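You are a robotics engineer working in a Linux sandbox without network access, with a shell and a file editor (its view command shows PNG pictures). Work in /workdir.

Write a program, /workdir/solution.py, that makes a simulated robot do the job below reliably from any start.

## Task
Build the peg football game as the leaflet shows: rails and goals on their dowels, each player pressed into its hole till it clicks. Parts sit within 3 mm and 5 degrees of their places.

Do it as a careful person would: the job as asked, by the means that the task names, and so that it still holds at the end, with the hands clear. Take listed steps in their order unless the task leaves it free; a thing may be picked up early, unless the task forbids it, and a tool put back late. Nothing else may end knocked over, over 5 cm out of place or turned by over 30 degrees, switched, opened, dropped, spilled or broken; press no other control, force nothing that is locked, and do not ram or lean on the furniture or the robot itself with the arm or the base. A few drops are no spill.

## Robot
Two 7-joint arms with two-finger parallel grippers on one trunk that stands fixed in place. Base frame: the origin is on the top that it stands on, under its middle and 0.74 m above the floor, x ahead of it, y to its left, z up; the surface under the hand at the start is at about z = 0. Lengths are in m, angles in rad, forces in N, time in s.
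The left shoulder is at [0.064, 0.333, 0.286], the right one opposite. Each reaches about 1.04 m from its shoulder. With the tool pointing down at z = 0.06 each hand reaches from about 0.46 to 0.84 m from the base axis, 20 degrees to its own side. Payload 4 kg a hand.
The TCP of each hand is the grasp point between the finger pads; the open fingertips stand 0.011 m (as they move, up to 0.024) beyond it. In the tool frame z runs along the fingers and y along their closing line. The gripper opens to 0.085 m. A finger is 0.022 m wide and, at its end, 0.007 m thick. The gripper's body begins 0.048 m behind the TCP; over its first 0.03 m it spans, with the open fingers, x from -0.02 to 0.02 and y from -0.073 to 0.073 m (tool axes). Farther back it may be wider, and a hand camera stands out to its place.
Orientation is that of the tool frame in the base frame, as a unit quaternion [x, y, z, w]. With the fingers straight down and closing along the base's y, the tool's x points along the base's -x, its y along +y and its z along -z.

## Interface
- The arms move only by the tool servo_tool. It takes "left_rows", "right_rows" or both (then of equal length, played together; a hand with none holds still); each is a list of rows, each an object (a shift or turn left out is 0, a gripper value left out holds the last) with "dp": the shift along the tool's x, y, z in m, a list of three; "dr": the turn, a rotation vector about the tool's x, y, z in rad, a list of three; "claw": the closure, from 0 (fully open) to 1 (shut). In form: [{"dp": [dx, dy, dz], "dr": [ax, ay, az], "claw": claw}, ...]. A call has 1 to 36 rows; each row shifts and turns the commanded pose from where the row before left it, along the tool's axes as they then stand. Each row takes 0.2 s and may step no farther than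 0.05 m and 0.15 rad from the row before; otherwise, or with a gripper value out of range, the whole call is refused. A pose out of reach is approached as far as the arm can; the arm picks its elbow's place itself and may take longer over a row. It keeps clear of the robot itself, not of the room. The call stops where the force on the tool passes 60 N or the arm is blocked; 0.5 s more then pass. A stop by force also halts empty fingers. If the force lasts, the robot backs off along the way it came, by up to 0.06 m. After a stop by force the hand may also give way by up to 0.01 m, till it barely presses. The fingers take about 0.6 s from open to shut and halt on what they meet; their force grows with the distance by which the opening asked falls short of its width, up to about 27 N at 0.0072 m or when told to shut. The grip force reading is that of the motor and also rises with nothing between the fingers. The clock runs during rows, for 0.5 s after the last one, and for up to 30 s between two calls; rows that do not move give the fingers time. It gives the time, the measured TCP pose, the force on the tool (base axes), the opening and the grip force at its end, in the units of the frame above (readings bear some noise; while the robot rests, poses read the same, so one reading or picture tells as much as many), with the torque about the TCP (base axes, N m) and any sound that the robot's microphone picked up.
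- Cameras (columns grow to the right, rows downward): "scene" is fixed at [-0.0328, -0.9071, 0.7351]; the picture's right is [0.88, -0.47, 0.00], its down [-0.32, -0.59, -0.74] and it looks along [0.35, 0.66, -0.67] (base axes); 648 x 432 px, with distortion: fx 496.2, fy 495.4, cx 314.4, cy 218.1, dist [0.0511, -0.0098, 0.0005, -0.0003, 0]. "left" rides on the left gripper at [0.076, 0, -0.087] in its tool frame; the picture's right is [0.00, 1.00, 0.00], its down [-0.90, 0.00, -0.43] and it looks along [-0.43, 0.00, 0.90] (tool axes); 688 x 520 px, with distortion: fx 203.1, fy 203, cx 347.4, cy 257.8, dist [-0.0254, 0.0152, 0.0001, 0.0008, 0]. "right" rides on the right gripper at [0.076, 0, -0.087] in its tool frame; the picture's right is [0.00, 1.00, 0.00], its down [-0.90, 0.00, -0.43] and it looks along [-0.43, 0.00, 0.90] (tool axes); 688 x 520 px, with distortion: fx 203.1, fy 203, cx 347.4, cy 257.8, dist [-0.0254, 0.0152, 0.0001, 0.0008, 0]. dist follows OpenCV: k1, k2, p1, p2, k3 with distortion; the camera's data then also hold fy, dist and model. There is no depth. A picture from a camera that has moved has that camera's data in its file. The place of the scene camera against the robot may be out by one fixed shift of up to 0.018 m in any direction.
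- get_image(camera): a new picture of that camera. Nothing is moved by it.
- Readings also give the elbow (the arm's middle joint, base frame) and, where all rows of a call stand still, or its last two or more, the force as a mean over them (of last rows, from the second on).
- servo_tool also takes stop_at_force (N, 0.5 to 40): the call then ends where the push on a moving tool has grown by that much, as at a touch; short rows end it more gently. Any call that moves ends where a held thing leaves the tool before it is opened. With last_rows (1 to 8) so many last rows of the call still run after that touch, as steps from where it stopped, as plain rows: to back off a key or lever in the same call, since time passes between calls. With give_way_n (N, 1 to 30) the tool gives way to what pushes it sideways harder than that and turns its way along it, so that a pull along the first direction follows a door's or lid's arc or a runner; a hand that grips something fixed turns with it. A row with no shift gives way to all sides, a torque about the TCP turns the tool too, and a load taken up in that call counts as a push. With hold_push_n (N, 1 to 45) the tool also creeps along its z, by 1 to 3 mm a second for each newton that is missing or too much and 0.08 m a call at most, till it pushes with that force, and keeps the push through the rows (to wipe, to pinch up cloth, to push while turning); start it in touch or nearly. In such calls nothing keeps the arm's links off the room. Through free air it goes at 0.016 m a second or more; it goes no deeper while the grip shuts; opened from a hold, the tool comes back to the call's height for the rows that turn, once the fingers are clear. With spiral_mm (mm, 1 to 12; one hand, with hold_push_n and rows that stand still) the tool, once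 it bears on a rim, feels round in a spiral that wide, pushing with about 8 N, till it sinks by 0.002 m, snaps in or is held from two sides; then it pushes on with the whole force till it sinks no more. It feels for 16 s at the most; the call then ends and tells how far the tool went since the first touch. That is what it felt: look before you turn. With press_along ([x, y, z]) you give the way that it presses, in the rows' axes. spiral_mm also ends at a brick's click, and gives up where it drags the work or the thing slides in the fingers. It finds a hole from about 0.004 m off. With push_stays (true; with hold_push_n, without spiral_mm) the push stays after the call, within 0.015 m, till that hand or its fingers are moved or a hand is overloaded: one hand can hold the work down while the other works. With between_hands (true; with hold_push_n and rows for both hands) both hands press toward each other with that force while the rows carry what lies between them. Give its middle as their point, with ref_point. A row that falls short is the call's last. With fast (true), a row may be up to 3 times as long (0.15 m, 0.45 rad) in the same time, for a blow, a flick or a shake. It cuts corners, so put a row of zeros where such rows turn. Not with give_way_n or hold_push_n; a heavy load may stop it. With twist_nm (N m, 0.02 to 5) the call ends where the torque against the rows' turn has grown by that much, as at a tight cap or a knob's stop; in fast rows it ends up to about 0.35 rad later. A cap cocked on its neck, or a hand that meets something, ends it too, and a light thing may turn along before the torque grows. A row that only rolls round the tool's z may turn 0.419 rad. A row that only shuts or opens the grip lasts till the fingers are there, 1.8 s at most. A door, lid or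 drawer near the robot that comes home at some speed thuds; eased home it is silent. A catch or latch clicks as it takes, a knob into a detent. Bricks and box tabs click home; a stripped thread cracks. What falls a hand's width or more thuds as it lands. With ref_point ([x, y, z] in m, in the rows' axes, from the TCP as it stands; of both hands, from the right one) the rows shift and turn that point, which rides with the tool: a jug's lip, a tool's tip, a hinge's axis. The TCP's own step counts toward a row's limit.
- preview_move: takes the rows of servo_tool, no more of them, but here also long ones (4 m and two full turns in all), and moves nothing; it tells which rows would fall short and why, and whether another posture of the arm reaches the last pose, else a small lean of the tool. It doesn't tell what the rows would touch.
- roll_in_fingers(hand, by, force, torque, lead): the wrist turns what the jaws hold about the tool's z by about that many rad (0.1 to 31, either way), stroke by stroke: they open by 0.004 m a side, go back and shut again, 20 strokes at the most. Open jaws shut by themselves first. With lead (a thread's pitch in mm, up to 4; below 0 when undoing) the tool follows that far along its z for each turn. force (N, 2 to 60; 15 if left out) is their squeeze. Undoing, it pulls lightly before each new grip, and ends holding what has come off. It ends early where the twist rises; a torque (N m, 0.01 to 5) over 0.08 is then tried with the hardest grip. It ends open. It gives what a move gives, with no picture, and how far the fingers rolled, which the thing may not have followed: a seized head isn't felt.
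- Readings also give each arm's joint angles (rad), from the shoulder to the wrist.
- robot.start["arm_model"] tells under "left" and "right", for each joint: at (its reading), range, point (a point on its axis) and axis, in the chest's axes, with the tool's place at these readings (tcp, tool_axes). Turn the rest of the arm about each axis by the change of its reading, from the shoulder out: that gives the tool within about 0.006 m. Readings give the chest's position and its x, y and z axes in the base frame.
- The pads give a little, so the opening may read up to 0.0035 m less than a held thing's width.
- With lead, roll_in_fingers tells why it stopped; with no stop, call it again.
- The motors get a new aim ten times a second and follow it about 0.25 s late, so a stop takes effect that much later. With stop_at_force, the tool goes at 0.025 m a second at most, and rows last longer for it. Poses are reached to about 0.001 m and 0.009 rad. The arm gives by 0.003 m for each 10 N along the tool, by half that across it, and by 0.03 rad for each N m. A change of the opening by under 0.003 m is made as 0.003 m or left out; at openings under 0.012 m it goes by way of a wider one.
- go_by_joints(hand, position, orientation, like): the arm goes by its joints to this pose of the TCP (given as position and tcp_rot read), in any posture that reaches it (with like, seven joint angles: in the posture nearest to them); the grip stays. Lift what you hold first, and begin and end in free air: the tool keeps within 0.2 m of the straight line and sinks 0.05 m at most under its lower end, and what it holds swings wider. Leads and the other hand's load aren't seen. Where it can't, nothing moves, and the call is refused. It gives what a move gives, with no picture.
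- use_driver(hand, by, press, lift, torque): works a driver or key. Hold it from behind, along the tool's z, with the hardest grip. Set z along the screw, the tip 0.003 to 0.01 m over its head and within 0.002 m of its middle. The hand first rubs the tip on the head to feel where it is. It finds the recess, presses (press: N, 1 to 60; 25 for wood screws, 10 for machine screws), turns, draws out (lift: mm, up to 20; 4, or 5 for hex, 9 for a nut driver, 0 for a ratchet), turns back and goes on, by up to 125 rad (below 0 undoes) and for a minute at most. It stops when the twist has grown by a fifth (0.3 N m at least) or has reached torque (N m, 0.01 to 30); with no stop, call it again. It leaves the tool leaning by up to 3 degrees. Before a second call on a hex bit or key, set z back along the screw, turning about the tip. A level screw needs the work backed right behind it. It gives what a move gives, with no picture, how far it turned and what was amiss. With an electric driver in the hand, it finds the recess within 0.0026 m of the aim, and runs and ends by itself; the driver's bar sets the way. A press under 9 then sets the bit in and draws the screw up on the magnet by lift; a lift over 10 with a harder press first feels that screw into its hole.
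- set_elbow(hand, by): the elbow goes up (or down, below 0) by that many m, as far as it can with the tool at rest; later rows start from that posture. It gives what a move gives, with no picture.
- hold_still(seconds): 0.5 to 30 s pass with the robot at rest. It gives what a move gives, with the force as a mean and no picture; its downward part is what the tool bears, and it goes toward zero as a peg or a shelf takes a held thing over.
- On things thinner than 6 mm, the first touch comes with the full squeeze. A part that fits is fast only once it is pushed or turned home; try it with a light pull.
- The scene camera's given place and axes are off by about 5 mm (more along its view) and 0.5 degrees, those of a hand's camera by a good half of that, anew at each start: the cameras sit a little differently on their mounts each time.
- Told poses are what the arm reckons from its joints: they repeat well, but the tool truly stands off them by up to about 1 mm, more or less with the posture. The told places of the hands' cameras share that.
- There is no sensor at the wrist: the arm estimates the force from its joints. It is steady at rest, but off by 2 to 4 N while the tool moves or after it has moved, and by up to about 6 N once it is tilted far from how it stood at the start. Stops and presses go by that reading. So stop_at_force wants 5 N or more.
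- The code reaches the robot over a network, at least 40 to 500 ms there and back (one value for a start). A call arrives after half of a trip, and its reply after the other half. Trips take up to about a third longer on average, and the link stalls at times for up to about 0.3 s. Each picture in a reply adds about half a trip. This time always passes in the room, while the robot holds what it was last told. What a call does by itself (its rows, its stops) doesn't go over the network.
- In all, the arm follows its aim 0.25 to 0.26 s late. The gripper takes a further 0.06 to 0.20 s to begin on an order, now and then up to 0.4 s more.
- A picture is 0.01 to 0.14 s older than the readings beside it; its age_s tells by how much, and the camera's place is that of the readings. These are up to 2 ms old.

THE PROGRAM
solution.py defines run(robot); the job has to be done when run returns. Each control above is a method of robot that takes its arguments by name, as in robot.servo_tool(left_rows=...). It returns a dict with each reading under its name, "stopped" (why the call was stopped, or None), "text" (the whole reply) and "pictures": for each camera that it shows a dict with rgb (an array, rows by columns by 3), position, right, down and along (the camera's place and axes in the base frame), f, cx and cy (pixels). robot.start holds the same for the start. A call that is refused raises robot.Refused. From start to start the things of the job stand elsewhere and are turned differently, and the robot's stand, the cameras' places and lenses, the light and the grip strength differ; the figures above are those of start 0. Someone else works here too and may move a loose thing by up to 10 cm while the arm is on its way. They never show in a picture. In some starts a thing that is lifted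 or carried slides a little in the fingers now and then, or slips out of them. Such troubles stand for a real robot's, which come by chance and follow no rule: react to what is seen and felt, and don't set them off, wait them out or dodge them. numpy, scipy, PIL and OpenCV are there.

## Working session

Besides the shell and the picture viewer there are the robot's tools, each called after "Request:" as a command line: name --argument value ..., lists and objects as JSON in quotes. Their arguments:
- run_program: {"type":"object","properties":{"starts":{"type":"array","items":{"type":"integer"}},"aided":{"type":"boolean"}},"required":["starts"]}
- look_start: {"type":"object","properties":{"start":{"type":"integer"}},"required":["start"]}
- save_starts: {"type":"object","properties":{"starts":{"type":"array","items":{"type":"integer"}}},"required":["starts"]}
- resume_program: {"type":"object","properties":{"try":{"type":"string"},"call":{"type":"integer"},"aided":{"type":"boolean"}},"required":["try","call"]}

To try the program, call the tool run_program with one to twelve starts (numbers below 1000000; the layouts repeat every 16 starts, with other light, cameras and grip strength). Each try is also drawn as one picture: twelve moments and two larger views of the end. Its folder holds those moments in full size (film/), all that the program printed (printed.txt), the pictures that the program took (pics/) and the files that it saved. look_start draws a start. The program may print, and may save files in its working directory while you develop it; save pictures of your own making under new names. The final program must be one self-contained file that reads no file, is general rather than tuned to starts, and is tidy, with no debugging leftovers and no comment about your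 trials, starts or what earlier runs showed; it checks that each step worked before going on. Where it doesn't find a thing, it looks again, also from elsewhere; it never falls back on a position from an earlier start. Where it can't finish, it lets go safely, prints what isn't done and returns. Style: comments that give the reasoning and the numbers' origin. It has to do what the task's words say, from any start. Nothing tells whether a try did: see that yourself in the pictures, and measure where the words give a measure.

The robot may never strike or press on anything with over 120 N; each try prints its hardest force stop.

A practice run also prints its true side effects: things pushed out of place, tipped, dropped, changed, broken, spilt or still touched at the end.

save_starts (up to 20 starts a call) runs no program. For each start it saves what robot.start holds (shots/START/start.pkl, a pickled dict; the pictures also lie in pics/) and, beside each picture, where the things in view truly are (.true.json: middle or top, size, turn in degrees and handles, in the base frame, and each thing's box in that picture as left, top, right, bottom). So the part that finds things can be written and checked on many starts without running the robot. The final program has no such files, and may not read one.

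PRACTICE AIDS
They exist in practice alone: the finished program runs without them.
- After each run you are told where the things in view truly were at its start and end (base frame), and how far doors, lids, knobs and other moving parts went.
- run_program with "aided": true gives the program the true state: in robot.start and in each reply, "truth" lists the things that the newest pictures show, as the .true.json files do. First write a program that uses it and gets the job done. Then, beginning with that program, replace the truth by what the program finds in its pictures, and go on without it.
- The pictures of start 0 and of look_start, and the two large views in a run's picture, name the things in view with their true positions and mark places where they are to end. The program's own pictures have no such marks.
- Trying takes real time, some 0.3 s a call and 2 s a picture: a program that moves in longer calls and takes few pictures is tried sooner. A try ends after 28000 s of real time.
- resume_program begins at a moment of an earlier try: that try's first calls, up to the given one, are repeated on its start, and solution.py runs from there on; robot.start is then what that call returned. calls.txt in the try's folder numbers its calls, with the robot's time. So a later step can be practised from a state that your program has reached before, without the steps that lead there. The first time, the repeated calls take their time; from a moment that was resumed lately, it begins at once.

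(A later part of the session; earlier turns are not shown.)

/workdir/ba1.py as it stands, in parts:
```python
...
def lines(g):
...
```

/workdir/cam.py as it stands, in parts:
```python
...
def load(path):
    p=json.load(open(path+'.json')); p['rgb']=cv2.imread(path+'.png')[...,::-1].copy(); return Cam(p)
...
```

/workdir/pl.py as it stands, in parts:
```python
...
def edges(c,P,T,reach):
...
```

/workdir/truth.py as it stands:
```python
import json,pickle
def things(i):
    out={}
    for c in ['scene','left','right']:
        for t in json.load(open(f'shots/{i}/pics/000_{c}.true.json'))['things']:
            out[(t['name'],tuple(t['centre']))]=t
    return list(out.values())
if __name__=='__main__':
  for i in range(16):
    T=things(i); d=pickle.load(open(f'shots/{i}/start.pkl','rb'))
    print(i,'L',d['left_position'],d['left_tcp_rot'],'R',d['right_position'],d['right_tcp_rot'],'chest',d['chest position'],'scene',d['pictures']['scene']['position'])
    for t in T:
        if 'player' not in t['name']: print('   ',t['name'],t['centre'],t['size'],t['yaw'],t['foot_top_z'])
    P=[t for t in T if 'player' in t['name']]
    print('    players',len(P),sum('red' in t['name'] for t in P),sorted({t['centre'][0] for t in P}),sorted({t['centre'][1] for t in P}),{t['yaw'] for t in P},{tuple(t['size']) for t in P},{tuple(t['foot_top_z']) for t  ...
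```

```bash
cd /workdir; mkdir -p src; cat > src/a_head.py <<'E'
"""Builds the peg football game: red players, blue players, goals, end rails, side rails.

Every part goes through the same cycle: find it with a hand camera, pick the hand and grip that
reach both the part and its place, measure part and board in one picture just over the place,
feel it in, press it home and look whether it sits. Lengths are in m, angles in rad, forces in N.
"""
import cv2
import numpy as np
from scipy.optimize import least_squares
from scipy.spatial.transform import Rotation

MM = 0.001
UP = np.array([0.0, 0.0, 1.0])

# ------------------------------------------------------------------------------------------------
# The game. Sizes are measured on close pictures of the parts. The board's frame lies in the middle
# of its top, x toward the blue end.
# ------------------------------------------------------------------------------------------------
BOARD_HALF = np.array([165, 110]) * MM
BOARD_TOP = 22 * MM                                # over the table
TRAY_FLOOR = 4 * MM
RACK_TOP = 15 * MM                                 # the block in which the players stand
PITCH_HALF = np.array([147.6, 92.7]) * MM          # middles of the white lines
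BOX_FRONT, BOX_HALF, CIRCLE = 88 * MM, 49.2 * MM, 27.3 * MM
ENGAGE = 10 * MM                                   # length of a player's peg and of a dowel

# The leaflet's steps 2 to 6 in their order, places as in its view from above: part, x and y in mm,
# turn. A goal's own x points to its net, which faces away from the pitch.
STEPS = [
    ("red player", [(-105, 0, 0), (-65, 55, 0), (-45, 0, 0), (-65, -55, 0), (20, -55, 0), (65, 55, 0)]),
    ("blue player", [(105, 0, 0), (65, -55, 0), (45, 0, 0), (20, 55, 0), (-20, 55, 0), (-20, -55, 0)]),
    ("goal", [(-137.5, 0, np.pi), (137.5, 0, 0)]),
    ("end rail", [(-158, 0, np.pi / 2), (158, 0, np.pi / 2)]),
    ("side rail", [(0, -103, 0), (0, 103, 0)]),
]

# ------------------------------------------------------------------------------------------------
# The hand (from the robot's data sheet; the fingertips' reach from touching the board)
# ------------------------------------------------------------------------------------------------
FULL_GAP = 85.2 * MM
FINGER_HALF = 11 * MM


def tip_reach(gap):
    """How far the fingertips stand beyond the TCP: the linkage draws them back as they open."""
    return np.interp(gap / MM, [0, 15, 32, 50, 65, 76, 85], [22.8, 22.8, 22.0, 20.1, 17.1, 14.0, 10.0]) * MM


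# ------------------------------------------------------------------------------------------------
# Poses are 4 x 4 matrices
# ------------------------------------------------------------------------------------------------
def pose(p=(0, 0, 0), turn=(0, 0, 0)):
    T = np.eye(4)
    T[:3, :3] = Rotation.from_rotvec(turn).as_matrix()
    T[:3, 3] = p
    return T


def flat(x, y, z, yaw=0.0):
    return pose((x, y, z), (0, 0, yaw))


def inv(T):
    return np.linalg.inv(T)


def apply(T, points):
    return np.asarray(points) @ T[:3, :3].T + T[:3, 3]


def shifted(T, by):
    return pose(by) @ T


def turn_of(T):
    return Rotation.from_matrix(T[:3, :3]).as_rotvec()


def yaw_of(T):
    return np.arctan2(T[1, 0] - T[0, 1], T[0, 0] + T[1, 1])


def tilt_of(T):
    return np.arccos(np.clip(T[2, 2], -1, 1))


def wrap(angle):
    return (angle + np.pi) % (2 * np.pi) - np.pi


def norm(v):
    return np.linalg.norm(v, axis=-1)


def unit(v):
    return v / np.maximum(norm(v), 1e-12)[..., None]


def ramp(v, lo, hi):
    return np.clip((v - lo) / (hi - lo), 0, 1)


E
cat > src/b_view.py <<'E'
# ------------------------------------------------------------------------------------------------
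# Pictures
# ------------------------------------------------------------------------------------------------
def behind_boxes(eye, points, boxes):
    """Which points are hidden from the eye by one of the boxes (each a low and a high corner)."""
    step = eye - points
    step = np.where(np.abs(step) < 1e-9, 1e-9, step)
    hidden = np.zeros(points.shape[:-1], bool)
    for lo, hi in boxes:
        a, b = (np.asarray(lo) - points) / step, (np.asarray(hi) - points) / step
        hidden |= np.maximum(np.minimum(a, b).max(-1), 0) < np.minimum(np.maximum(a, b).min(-1), 1)
    return hidden


class View:
    """A picture with its camera. `mount` corrects the told camera pose; `tool` and `gap` tell where
    the fingers hide the scene."""

    def __init__(self, picture, mount=np.eye(4), tool=None, gap=FULL_GAP):
        self.rgb = np.asarray(picture["rgb"], np.float32)
        u, _, vt = np.linalg.svd(np.array([picture["right"], picture["down"], picture["along"]]).T)
        self.told = pose(picture["position"])
        self.told[:3, :3] = u @ vt
        self.T = self.told @ mount
        self.focal = np.array([picture["f"], picture.get("fy", picture["f"])])
        self.centre = np.array([picture["cx"], picture["cy"]])
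        self.dist = np.array(picture.get("dist", np.zeros(5)), float)
        self.tool, self.gap = tool, gap
        self.maps = {}

    @property
    def eye(self):
        return self.T[:3, 3]

    def project(self, points, camera=None):
        T = self.T if camera is None else camera
        q = (points - T[:3, 3]) @ T[:3, :3]
        depth = np.maximum(q[..., 2], 1e-3)
        x, y = np.clip(q[..., 0] / depth, -3, 3), np.clip(q[..., 1] / depth, -3, 3)
        r = x * x + y * y
        k1, k2, p1, p2, k3 = self.dist
        g = 1 + r * (k1 + r * (k2 + r * k3))
        bent = np.stack([x * g + 2 * p1 * x * y + p2 * (r + 2 * x * x),
                         y * g + p1 * (r + 2 * y * y) + 2 * p2 * x * y], -1)
        return bent * self.focal + self.centre

    def on_level(self, uv, z):
        """Where the ray of a pixel meets the level z."""
        bent = ((np.asarray(uv, float) - self.centre) / self.focal).reshape(1, 1, 2)
        ray = self.T[:3, :3] @ np.append(cv2.undistortPoints(bent, np.eye(3), self.dist).ravel(), 1)
        return self.eye + ray * (z - self.eye[2]) / min(ray[2], -1e-3)

    def sees(self, points):
        uv = self.project(points)
        seen = np.all((uv > 4) & (uv < np.array(self.rgb.shape[1::-1]) - 5), -1)
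        seen &= (points - self.eye) @ self.T[:3, 2] > 0.02
        if self.tool is None:
            return seen
        # Each finger is a pad, its backing and the linkage; then the gripper's body.
        g, tip = self.gap / 2, tip_reach(self.gap)
        boxes = [((-0.022, -0.075, -0.08), (0.022, 0.075, -0.046))]
        for inner, outer, half, back, front in ((-0.0004, 0.009, 0.0118, -0.02, tip + 0.0007),
                                                (0.003, 0.017, 0.012, -0.02, tip - 0.01),
                                                (-0.002, 0.045, 0.02, -0.05, tip - 0.036)):
            boxes += [((-half, g + inner, back), (half, g + outer, front)),
                      ((-half, -g - outer, back), (half, -g - inner, front))]
        to_tool = inv(self.tool)
        return seen & ~behind_boxes(apply(to_tool, self.eye), apply(to_tool, points), boxes)

    def sample(self, image, uv, how=cv2.INTER_LINEAR):
        grid = uv.reshape(-1, uv.shape[-2], 2).astype(np.float32)
        values = cv2.remap(image, grid[..., 0], grid[..., 1], how, borderMode=cv2.BORDER_REPLICATE)
        return values.reshape(uv.shape[:-1] + image.shape[2:])

    def across(self, points, along):
        """Pixels of points on a contour, and the contour's normals in the picture."""
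        uv = self.project(points)
        t = unit(self.project(points + 1e-4 * along) - uv)
        return uv, np.stack([-t[..., 1], t[..., 0]], -1)

    def colour(self, name):
        """How well each pixel fits a colour, 0 to 1. Log ratios of the channels hardly change with
        light and shade. The limits lie between the materials' (log R/G, log B/G): red (1.0, -0.2),
        blue (-0.3, 0.5), green (-0.6, -0.6), white (0, 0), wood (0.2, -0.25), orange (0.5, -0.7),
        teal (-0.4, 0)."""
        if name not in self.maps:
            soft = cv2.GaussianBlur(self.rgb, (0, 0), 0.7)
            log = np.log(soft + 8)
            r, b = log[..., 0] - log[..., 1], log[..., 2] - log[..., 1]
            if name == "red":
                fits = ramp(r + b, 0.15, 0.45) * ramp(r, 0.35, 0.55)
            elif name == "blue":
                fits = ramp(b, 0.12, 0.3) * ramp(b - r, 0.15, 0.35)
            elif name == "green":
                fits = ramp(-r, 0.15, 0.35) * ramp(-b, 0.2, 0.4)
            elif name == "white":
                fits = ramp(np.hypot(r, b + 0.03), 0.3, 0.17) * ramp(soft[..., 1], 60, 100)
            else:
                fits = ramp(r, 0.0, 0.12) * ramp(r - b, 1.1, 0.85) * ramp(r + b, 0.5, 0.3)
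            self.maps[name] = fits.astype(np.float32)
        return self.maps[name]

    def plan(self, middle, half, cell, z):
        """A square grid on the level z: its points, their pixels, and which of them are in sight."""
        s = np.arange(-half, half + cell / 2, cell)
        x, y = np.meshgrid(middle[0] + s, middle[1] + s)
        points = np.stack([x, y, np.full_like(x, z)], -1)
        return points, self.project(points), self.sees(points)


def peak_offsets(strength, s):
    """Place and height of each row's highest point, refined by a parabola; and whether it is a top."""
    i = strength[:, 1:-1].argmax(1) + 1
    a, b, c = (strength[np.arange(len(i)), i + k] for k in (-1, 0, 1))
    offset = s[i] + (s[1] - s[0]) * 0.5 * (a - c) / np.minimum(a - 2 * b + c, -1e-6)
    return offset, b, (b >= a) & (b >= c)


def find_edges(view, points, along, reach):
    """The strongest colour step within `reach` pixels across each contour point."""
    uv, n = view.across(points, along)
    s = np.arange(-reach - 0.75, reach + 0.8, 0.25)
    line = uv[:, None] + s[:, None] * n[:, None]
    side = np.stack([-n[:, 1], n[:, 0]], -1)[:, None]
    profile = sum(view.sample(view.rgb, line + k * side, cv2.INTER_CUBIC) for k in (-0.8, 0, 0.8)) / 3
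    profile = cv2.GaussianBlur(profile, (7, 1), 1.5)
    offset, height, top = peak_offsets(norm(profile[:, 4:] - profile[:, :-4]), s[2:-2])
    return top & (height > 5), uv + offset[:, None] * n, n


def find_lines(view, points, along, reach):
    """The middle of the white line within `reach` m across each point. White is the only colour of
    the pitch that is bright in its darkest channel; the lines are 2 mm wide."""
    if "darkest" not in view.maps:
        view.maps["darkest"] = view.rgb.min(2)
    side, flank, cell = np.cross(UP, along), 15, 0.2 * MM
    count = int(reach / cell) + flank
    s = np.arange(-count, count + 1) * cell
    uv = view.project(points[:, None] + s[:, None] * side[:, None])
    profile = cv2.GaussianBlur(view.sample(view.maps["darkest"], uv, cv2.INTER_CUBIC), (13, 1), 3)
    ridge = profile[:, flank:-flank] - np.maximum(profile[:, :-2 * flank], profile[:, 2 * flank:])
    rows, i = np.arange(len(points)), ridge.argmax(1)
    height = ridge[rows, i]
    near = i[:, None] + flank + np.arange(-10, 11)
    crest = profile[rows[:, None], near]
    crest = np.maximum(crest - crest.max(1, keepdims=True) + 0.6 * height[:, None], 1e-9)
    offset = (s[near] * crest).sum(1) / crest.sum(1)
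    uv, n = view.across(points + offset[:, None] * side, along)
    return (height > 14) & (i > 0) & (i < ridge.shape[1] - 1), uv, n


class Fit:
    """A fitted pose, the share of the contour in sight that bears it out, and that many points."""

    def __init__(self, T, share, count):
        self.T, self.share, self.count = T, share, count


def fit(views, shape, start, spread, reaches=None):
    """Fits a shape's contour to the pictures. `spread` is how far each of the three shifts and three
    turns (in the shape's own axes) is trusted to lie from `start`; 0 holds it fixed."""
    spread = np.maximum(np.asarray(spread, float), 1e-7)
    x, agreed = np.zeros(6), np.zeros(0, bool)
    for reach in reaches or shape.reaches:
        T = start @ pose(x[:3], x[3:])
        found = []
        for view in views:
            points, along = shape.contour(apply(inv(T), view.eye))
            seen = view.sees(apply(T, points))
            if seen.any():
                found.append((view, points[seen]) + shape.measure(view, apply(T, points[seen]),
                                                                  along[seen] @ T[:3, :3].T, reach))
        if not found:
            return Fit(start, 0.0, 0)

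        def misses(x):
            T = start @ pose(x[:3], x[3:])
            return np.concatenate([((view.project(apply(T, points)) - uv) * n).sum(1)
                                   for view, points, _, uv, n in found])

        good = np.concatenate([f[2] for f in found])
        for scale in (2.0, 1.0, 0.5, 0.5):
            # Cauchy weights shut out shadows and foreign edges. Neighbouring points err alike, so
            # each counts as if it were 1.5 px uncertain.
            r = misses(x)
            J = np.array([(misses(x + d) - r) / 1e-6 for d in np.eye(6) * 1e-6]).T
            w = good / (1 + (r / scale) ** 2) / 1.5 ** 2
            x -= np.linalg.solve(J.T @ (J * w[:, None]) + np.diag(spread ** -2), J.T @ (w * r) + x / spread ** 2)
        agreed = good & (np.abs(misses(x)) < 0.9)
    return Fit(start @ pose(x[:3], x[3:]), agreed.mean(), int(agreed.sum()))


def edge_score(view, shape, T):
    """How much of the shape's contour at this pose lies on colour steps, 0 to 1."""
    points, along = shape.contour(apply(inv(T), view.eye))
    points, along = apply(T, points), along @ T[:3, :3].T
    seen = view.sees(points)
    if seen.sum() < 12:
        return 0.0
    uv, n = view.across(points[seen], along[seen])
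    a, b = view.sample(view.rgb, np.stack([uv + 1.2 * n, uv - 1.2 * n]))
    return float(ramp(norm(a - b) / (norm(a + b) / 2 + 40), 0.03, 0.25).mean())


E
cat > src/c_shapes.py <<'E'
# ------------------------------------------------------------------------------------------------
# Shapes: contour points and their directions, as seen from an eye in the shape's own frame
# ------------------------------------------------------------------------------------------------
def segment(a, b, spacing):
    """Points along a straight edge; they keep off its ends, where other edges meet it."""
    a, b = np.array(a, float), np.array(b, float)
    n = max(2, int(norm(b - a) / spacing))
    return a + (b - a) * ((np.arange(n) + 1.0) / (n + 1))[:, None], np.tile(unit(b - a), (n, 1))


def arc(middle, radius, angles, e1=(1, 0, 0), e2=(0, 1, 0)):
    c, s = np.cos(angles)[:, None], np.sin(angles)[:, None]
    return np.asarray(middle) + radius * (c * e1 + s * e2), c * e2 - s * e1


def joined(pieces):
    return np.vstack([p[0] for p in pieces]), np.vstack([p[1] for p in pieces])


class Pitch:
    """The board's white lines."""
    reaches = (7 * MM, 3 * MM, 2 * MM)
    measure = staticmethod(find_lines)

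    def __init__(self):
        (X, Y), pieces = PITCH_HALF, []
        for s in (-1, 1):
            for (x0, y0), (x1, y1) in (((-X, s * Y), (0, s * Y)), ((X, s * Y), (0, s * Y)),
                                       ((s * X, -Y), (s * X, Y)), ((0, s * CIRCLE), (0, s * Y)),
                                       ((s * BOX_FRONT, -BOX_HALF), (s * BOX_FRONT, BOX_HALF)),
                                       ((s * BOX_FRONT, BOX_HALF), (s * X, BOX_HALF)),
                                       ((s * BOX_FRONT, -BOX_HALF), (s * X, -BOX_HALF))):
                pieces.append(segment((x0, y0, 0), (x1, y1, 0), 5 * MM))
        pieces.append(segment((0, -CIRCLE, 0), (0, CIRCLE, 0), 5 * MM))
        pieces.append(arc((0, 0, 0), CIRCLE, np.radians(np.r_[-75:76:10, 105:256:10])))
        self.points, self.along = joined(pieces)

    def contour(self, eye):
        return self.points, self.along


class Player:
    """A turned figure. Its frame lies in the face that sits on the board; the peg is below."""
    reaches = (3.5, 2.5, 1.5)
    measure = staticmethod(find_edges)
    radius, shorts, shoulder, head, head_radius = np.array([7.5, 8, 20.7, 27.3, 5.6]) * MM
    height = head + head_radius

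    def __init__(self, team):
        self.team = team

    def contour(self, eye):
        facing = np.arctan2(eye[1], eye[0])
        front = facing + np.radians(np.arange(-60, 61, 12))
        pieces = [arc((0, 0, z), self.radius, front) for z in (0, self.shorts, self.shoulder)]
        if np.hypot(eye[0], eye[1]) < 0.2 * eye[2]:
            pieces = [arc((0, 0, self.shoulder), self.radius, np.radians(np.arange(0, 360, 12)))]
        else:
            for x, y, _ in arc((0, 0, 0), self.radius, facing + np.array([-1.5, 1.5]))[0]:
                pieces.append(segment((x, y, 0), (x, y, self.shoulder), 2.2 * MM))
        sight = unit(eye - self.head * UP)
        side = unit(np.cross(sight, UP + 1e-6))
        pieces.append(arc(self.head * UP, self.head_radius, np.radians(np.arange(0, 181, 12)),
                          side, np.cross(side, sight)))
        return joined(pieces)


class Blocks:
    """A part made of boxes, with two upright holes for dowels. Its frame lies in its underside."""
    reaches = (4, 2.5, 1.5)
    measure = staticmethod(find_edges)
    hole_radius = 3.35 * MM

    def __init__(self, boxes, holes, spacing):
        self.boxes = np.array(boxes, float) * MM
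        self.holes = np.array(holes, float) * MM
        self.size = self.boxes[0, 1] - self.boxes[0, 0]
        pieces = [arc(h, self.hole_radius, np.radians(np.arange(0, 360, 30))) for h in self.holes]
        for box in self.boxes:
            for axis in range(3):
                for i, j in ((0, 0), (0, 1), (1, 0), (1, 1)):
                    ends = box.copy()
                    ends[:, (axis + 1) % 3], ends[:, (axis + 2) % 3] = box[i, (axis + 1) % 3], box[j, (axis + 2) % 3]
                    # Edges on the underside drown in the contact shadow.
                    if ends[1, 2] > 0:
                        pieces.append(segment(*ends, min(spacing, norm(ends[1] - ends[0]) / 5)))
        self.points, self.along = joined(pieces)

    def contour(self, eye):
        seen = ~behind_boxes(eye, self.points, self.boxes + np.array([[0.3], [-0.3]]) * MM)
        return self.points[seen], self.along[seen]


PITCH = Pitch()
SHAPES = {
    "red player": Player("red"),
    "blue player": Player("blue"),
    "goal": Blocks([((-11, -32, 0), (11, 32, 40)), ((-8, 31, 0), (8, 46, 8)), ((-8, -46, 0), (8, -31, 8))],
                   [(0, -39, 8), (0, 39, 8)], 3 * MM),
    "end rail": Blocks([((-110, -7, 0), (110, 7, 20))], [(-75, 0, 20), (75, 0, 20)], 6 * MM),
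    "side rail": Blocks([((-150.5, -7, 0), (150.5, 7, 20))], [(-110, 0, 20), (110, 0, 20)], 6 * MM),
}


E
cat > src/d_find.py <<'E'
# ------------------------------------------------------------------------------------------------
# Finding things anywhere in a picture
# ------------------------------------------------------------------------------------------------
def fit_board(view, guess):
    """The board's pose near a guess, or None. Lines of both directions have to agree, as a board
    that slid along its lines would still fit those."""
    found = fit([view], PITCH, guess, (0.01, 0.01, 0.003, 0, 0, 0.05))
    points, along = apply(found.T, PITCH.points), PITCH.along @ found.T[:3, :3].T
    good, uv, n = find_lines(view, points, along, 2 * MM)
    seen = view.sees(points)
    good &= seen & (np.abs(((view.project(points) - uv) * n).sum(1)) < 0.9)
    for axis in (0, 1):
        these = np.abs(PITCH.along[:, axis]) > 0.7
        if (good & these).sum() < max(14, 0.3 * (seen & these).sum()):
            return None
    return found.T


def find_board(view, level):
    """Slides a pattern of the green pitch and its red and blue boxes over a plan of the picture."""
    cell = 4 * MM
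    count, _, stats, middles = cv2.connectedComponentsWithStats((view.colour("green") > 0.5).astype(np.uint8))
    for i in 1 + np.argsort(-stats[1:, cv2.CC_STAT_AREA])[:3]:
        points, uv, seen = view.plan(view.on_level(middles[i], level), 0.4, cell, level)
        plan = np.dstack([view.sample(view.colour(c), uv) * seen for c in ("green", "red", "blue")])
        x, y = np.meshgrid(np.arange(-54, 55) * cell, np.arange(-54, 55) * cell)
        best = []
        for yaw in np.radians(np.arange(0, 360, 3)):
            u, v = x * np.cos(yaw) + y * np.sin(yaw), y * np.cos(yaw) - x * np.sin(yaw)
            box = (np.abs(u) > BOX_FRONT) & (np.abs(u) < PITCH_HALF[0]) & (np.abs(v) < BOX_HALF)
            green = (np.abs(u) < BOARD_HALF[0]) & (np.abs(v) < BOARD_HALF[1]) & ~box
            pattern = np.dstack([2.0 * green - 1, 2.0 * (box & (u < 0)), 2.0 * (box & (u > 0))])
            _, score, _, (c, r) = cv2.minMaxLoc(cv2.matchTemplate(plan, pattern.astype(np.float32), cv2.TM_CCORR))
            best.append((score, yaw, r + 54, c + 54))
        for _, yaw, r, c in sorted(best, reverse=True)[:3]:
            board = fit_board(view, flat(*points[r, c], yaw))
            if board is not None:
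                return fit_board(view, board)
    return None


def find_strips(view, middle, half, z, size, colour, most=6):
    """Poses of level rectangles of this size and colour at height z: all four sides have to show
    as steps in a plan of the picture. The long side is the pose's x."""
    cell = 2 * MM
    points, uv, seen = view.plan(middle, half + size[0] / 2, cell, z)
    picture = np.log(view.sample(view.rgb, uv) + 25)
    layers = np.dstack([picture, view.sample(view.colour(colour), uv) * seen]).astype(np.float32)
    n = len(layers)
    length, width = (int(round(s / cell)) for s in size)
    hits = []
    for yaw in np.arange(0, np.pi, min(0.1, 2.5 * cell / size[0])):
        M = cv2.getRotationMatrix2D(((n - 1) / 2, (n - 1) / 2), np.degrees(yaw), 1)
        turned = cv2.warpAffine(layers, M, (n, n))
        score = cv2.blur(turned[..., 3], (length, max(1, width - 2))) ** 2
        for axis, span, apart in ((0, (length, 1), width), (1, (1, width - 2), length)):
            step = np.roll(turned[..., :3], 1, axis) - np.roll(turned[..., :3], -1, axis)
            step = cv2.blur(ramp(np.sqrt(cv2.transform(step * step, np.ones((1, 3)))), 0.05, 0.45), span)
            score *= np.sqrt(np.maximum(np.roll(step, apart // 2, axis) * np.roll(step, apart // 2 - apart, axis), 0))
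        rows, cols = np.nonzero((score == cv2.dilate(score, np.ones((7, 15)))) & (score > 0.08))
        back = cv2.invertAffineTransform(M)
        hits += [(score[r, c], points[0, 0, :2] + cell * (back @ (c, r, 1)), yaw) for r, c in zip(rows, cols)]
    kept = []
    for _, p, yaw in sorted(hits, key=lambda hit: -hit[0]):
        if len(kept) < most and all(norm(p - T[:2, 3]) > 5 * MM for T in kept):
            kept.append(flat(*p, z, yaw))
    return kept


def darkness(view, T, points, around):
    """Brightness at a shape's points against that at points beside them; None if out of sight."""
    points, around = apply(T, points), apply(T, around)
    seen = view.sees(points)
    if not seen.any():
        return None
    inside, outside = (view.sample(view.rgb, view.project(p)).sum(-1) for p in (points[seen], around))
    return float(np.max(inside) / (np.median(outside) + 1))


def has_holes(view, shape, T):
    """Whether the holes in sight are darker than the face around them."""
    ratios = [darkness(view, T, h[None], arc(h, 5.3 * MM, np.arange(8) * np.pi / 4)[0]) for h in shape.holes]
    ratios = [r for r in ratios if r is not None]
    return bool(ratios) and max(ratios) < 0.75


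def find_players(view, shape, table):
    """Players of a team that stand in the rack."""
    count, _, stats, middles = cv2.connectedComponentsWithStats((view.colour(shape.team) > 0.5).astype(np.uint8))
    found = []
    for i in range(1, count):
        p = view.on_level(middles[i], table + RACK_TOP + 20 * MM)
        area = stats[i, cv2.CC_STAT_AREA] * ((p - view.eye) @ view.T[:3, 2] / view.focal[0]) ** 2
        if 90 * MM ** 2 < area < 900 * MM ** 2 and norm(p - view.eye) < 0.5:
            best = fit([view], shape, flat(p[0], p[1], table + RACK_TOP), (0.003, 0.003, 0, 0, 0, 0))
            if best.share > 0.5 and best.count > 25:
                found.append(best)
    return found


def find_blocks(view, kind, middle, half, table):
    """Goals or rails that stand upright on a tray or the table."""
    shape, found = SHAPES[kind], []
    floor = table + TRAY_FLOOR
    goal = kind == "goal"
    size = shape.size[1::-1] if goal else shape.size[:2]
    for top in find_strips(view, middle, half, floor + shape.size[2], size, "white" if goal else "wood"):
        guess = top @ flat(0, 0, -shape.size[2], np.pi / 2 * goal)
        best = fit([view], shape, guess, (0.004, 0.004, 0.002, 0, 0, 0.05))
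        if best.share > 0.5 and best.count > 40 and (goal or has_holes(view, shape, best.T)):
            found.append(best)
    kept = []
    for best in sorted(found, key=lambda f: -f.share):
        if all(norm(best.T[:2, 3] - k.T[:2, 3]) > 13 * MM for k in kept):
            kept.append(best)
    return kept


E
cat > t_find.py <<'E'
import glob,pickle,time,sys
exec(''.join(open(f).read() for f in sorted(glob.glob('src/[a-d]_*.py'))))
from truth import things
np.set_printoptions(suppress=True,precision=1,linewidth=200)
NM={'goal':'goal','end rail':'short end rail','side rail':'long side rail'}
def toolpose(r,h):
    T=pose(r[h+'_position']); T[:3,:3]=Rotation.from_quat(r[h+'_tcp_rot']).as_matrix(); return T
if __name__=='__main__':
  for i in range(16):
    r=pickle.load(open(f'shots/{i}/start.pkl','rb')); TT=things(i)
    tb=[t for t in TT if 'board' in t['name']][0]
    t0=time.time(); out=[]
    for h in ('left','right','scene'):
        v=View(r['pictures'][h],tool=toolpose(r,h) if h!='scene' else None)
        B=find_board(v,BOARD_TOP)
        out.append(h[0]+':'+('None' if B is None else f"{(B[:2,3]-tb['centre'][:2])*1000}{np.degrees(wrap(yaw_of(B)-np.radians(tb['yaw']))):.1f}"))
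    t1=time.time()
    for h,kinds in (('right',['red player','blue player','goal']),('left',['end rail','side rail'])):
        v=View(r['pictures'][h],tool=toolpose(r,h))
        for k in kinds:
            F=find_players(v,SHAPES[k],0) if 'player' in k else find_blocks(v,k,v.eye,0.3,0)
            tr=np.array([t['centre'][:2] for t in TT if t['name']==NM.get(k,k)])
            out.append(k[0]+str([f"{norm(tr-f.T[:2,3]).min()*1000:.0f}/{f.share*10:.0f}" for f in F]).replace("'",'').replace(',',''))
    print(i,*out,f'{t1-t0:.1f} {time.time()-t1:.1f}')
E
python3 t_find.py
```

```text
0 l:[ 0.9 -3.4]0.3 r:[-1.1  0.6]0.3 s:[-1.   0.6]0.1 r[4/9 3/8 3/7 327/5] b[4/8 4/10 51/9 3/8 52/7 253/6] g[2/10 1/9 332/5] e[4/10 4/10] s[6/9 5/9] 1.6 3.3
1 l:[ 0.  -1.1]0.4 r:[-6.2  4.4]0.2 s:[18.5 -5.9]0.2 r[7/8 7/7 7/7] b[7/9 50/9 6/9 6/8 49/7 266/6] g[6/10 6/9] e[1/10 1/10] s[3/9 2/9] 1.5 3.1
2 l:[-0.1 -2.3]-0.3 r:[-0.4 -0.3]-0.2 s:[ 6.5 -6.7]-0.4 r[2/9 2/7 2/7] b[2/9 50/9 2/9 1/7 51/7 255/6] g[2/10 1/9] e[2/10 3/10] s[3/9 4/9] 1.5 3.1
3 l:[-4.5 -0.7]-0.0 r:[-1.2  2.9]-0.4 s:[-4.9 -7.4]0.2 r[5/7 5/7 5/7 4/7 4/8 4/7] b[77/8 4/9 49/9 4/7 4/10 52/10 253/6] g[4/10 4/9 348/5] e[] s[] 1.5 3.3
4 l:[-0.2 -0.3]0.2 r:[-3.6  2.9]0.4 s:[ 1.9 -7.8]-0.1 r[3/9 3/7 3/7 322/6] b[3/9 50/10 3/9 3/7 53/8 248/6] g[3/9 3/9] e[1/10 1/10] s[1/10] 1.5 3.2
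5 l:[3.2 2. ]-0.5 r:[-1.2 -2.1]-0.1 s:[4.2 6.2]-0.4 r[2/9 2/7 2/7 281/5] b[1/9 51/9 1/9 2/9 51/9 236/6] g[1/10 2/8] e[] s[] 1.5 3.3
6 l:[-2.2 -2.8]0.2 r:[-3.1  1.1]0.4 s:[7.7 5.9]0.3 r[3/7 3/7 6/7 2/8 3/8 3/9] b[78/8 3/9 52/7 3/8 3/8 52/7] g[3/9 3/8] e[2/10 2/9] s[2/10 1/10] 1.5 3.2
7 l:[-1.   2.3]-0.2 r:[-1.5 -2.7]-0.1 s:[-3.3 -7.8]0.3 r[4/8 4/7 4/7 5/7 5/7 4/8 314/6] b[80/8 4/8 49/7 4/7 4/10 49/10 246/7] g[4/9 4/8 354/5] e[] s[8/5] 1.5 3.1
8 l:[ 1. -1.]0.2 r:[-1.8  2.3]0.1 s:[ 3.6 14. ]-0.1 r[3/6 3/6 2/8 2/8 2/9 395/7] b[75/9 2/9 2/8 51/9 2/7 53/9 242/6] g[2/9 2/8] e[0/10 1/10] s[1/10 1/9] 1.5 3.1
9 l:[-1.9  1.4]-0.5 r:[ 0.4 -1. ]-0.4 s:[-13.   15.6]-0.5 r[2/9 2/9 2/9 1/7 1/9 1/8 321/5] b[76/10 1/7 50/8 2/8 1/7 51/8 254/7] g[2/9 2/8] e[] s[] 1.5 3.0
10 l:[-0.4 -2.4]-0.7 r:[1.7 0.8]-0.2 s:[12.2 -3.9]-0.6 r[6/8 4/7 4/7 298/5] b[6/9 6/9 50/10 5/9 50/9 247/6] g[4/10 2/9] e[3/9 3/9] s[5/10] 1.5 3.1
11 l:[ 0.4 -2.3]0.3 r:[0.8 1.5]0.5 s:[ 4. 13.]1.0 r[2/8 1/6 2/6 353/6] b[52/9 2/9 2/9 2/8 52/9 279/5] g[2/9 1/9] e[4/10 4/10] s[5/10 6/9] 1.5 3.1
12 l:[ 2.5 -2.2]-0.9 r:[-2.5 -3.1]-0.6 s:[2.8 9.2]-0.2 r[5/9 5/9 5/8 6/7 7/7 6/7] b[81/9 5/8 49/7 5/8 5/10 49/10 240/8] g[5/9 5/9] e[] s[] 1.5 3.1
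13 l:[-0.3  1.2]0.3 r:[-2.7  4. ]0.3 s:[11.4  4.9]-0.5 r[5/7 5/7 5/7 5/7 4/10 4/8 315/6] b[75/8 5/8 5/10 48/10 5/10 52/10 248/6] g[5/10 5/9 330/5] e[] s[2/10] 1.5 3.1
14 l:[-4.3 -1.1]-0.2 r:[-3.4 -3.3]-0.1 s:None r[6/8 6/7 6/7 6/7 6/7 6/7 317/6] b[82/9 6/7 48/8 5/8 5/9 49/8 250/6] g[5/9 5/8 241/5] e[3/10 4/10] s[4/10 4/9] 2.5 3.1
15 l:[ 3.6 -1.7]0.3 r:[2.3 2. ]-0.1 s:[-20.6   0.3]0.3 r[2/9 3/9 3/9 1/7 1/7 1/8 345/6] b[76/8 2/8 50/7 3/9 2/7 55/7] g[2/10 2/9] e[2/10 2/10] s[2/10 2/10] 1.5 3.2
```

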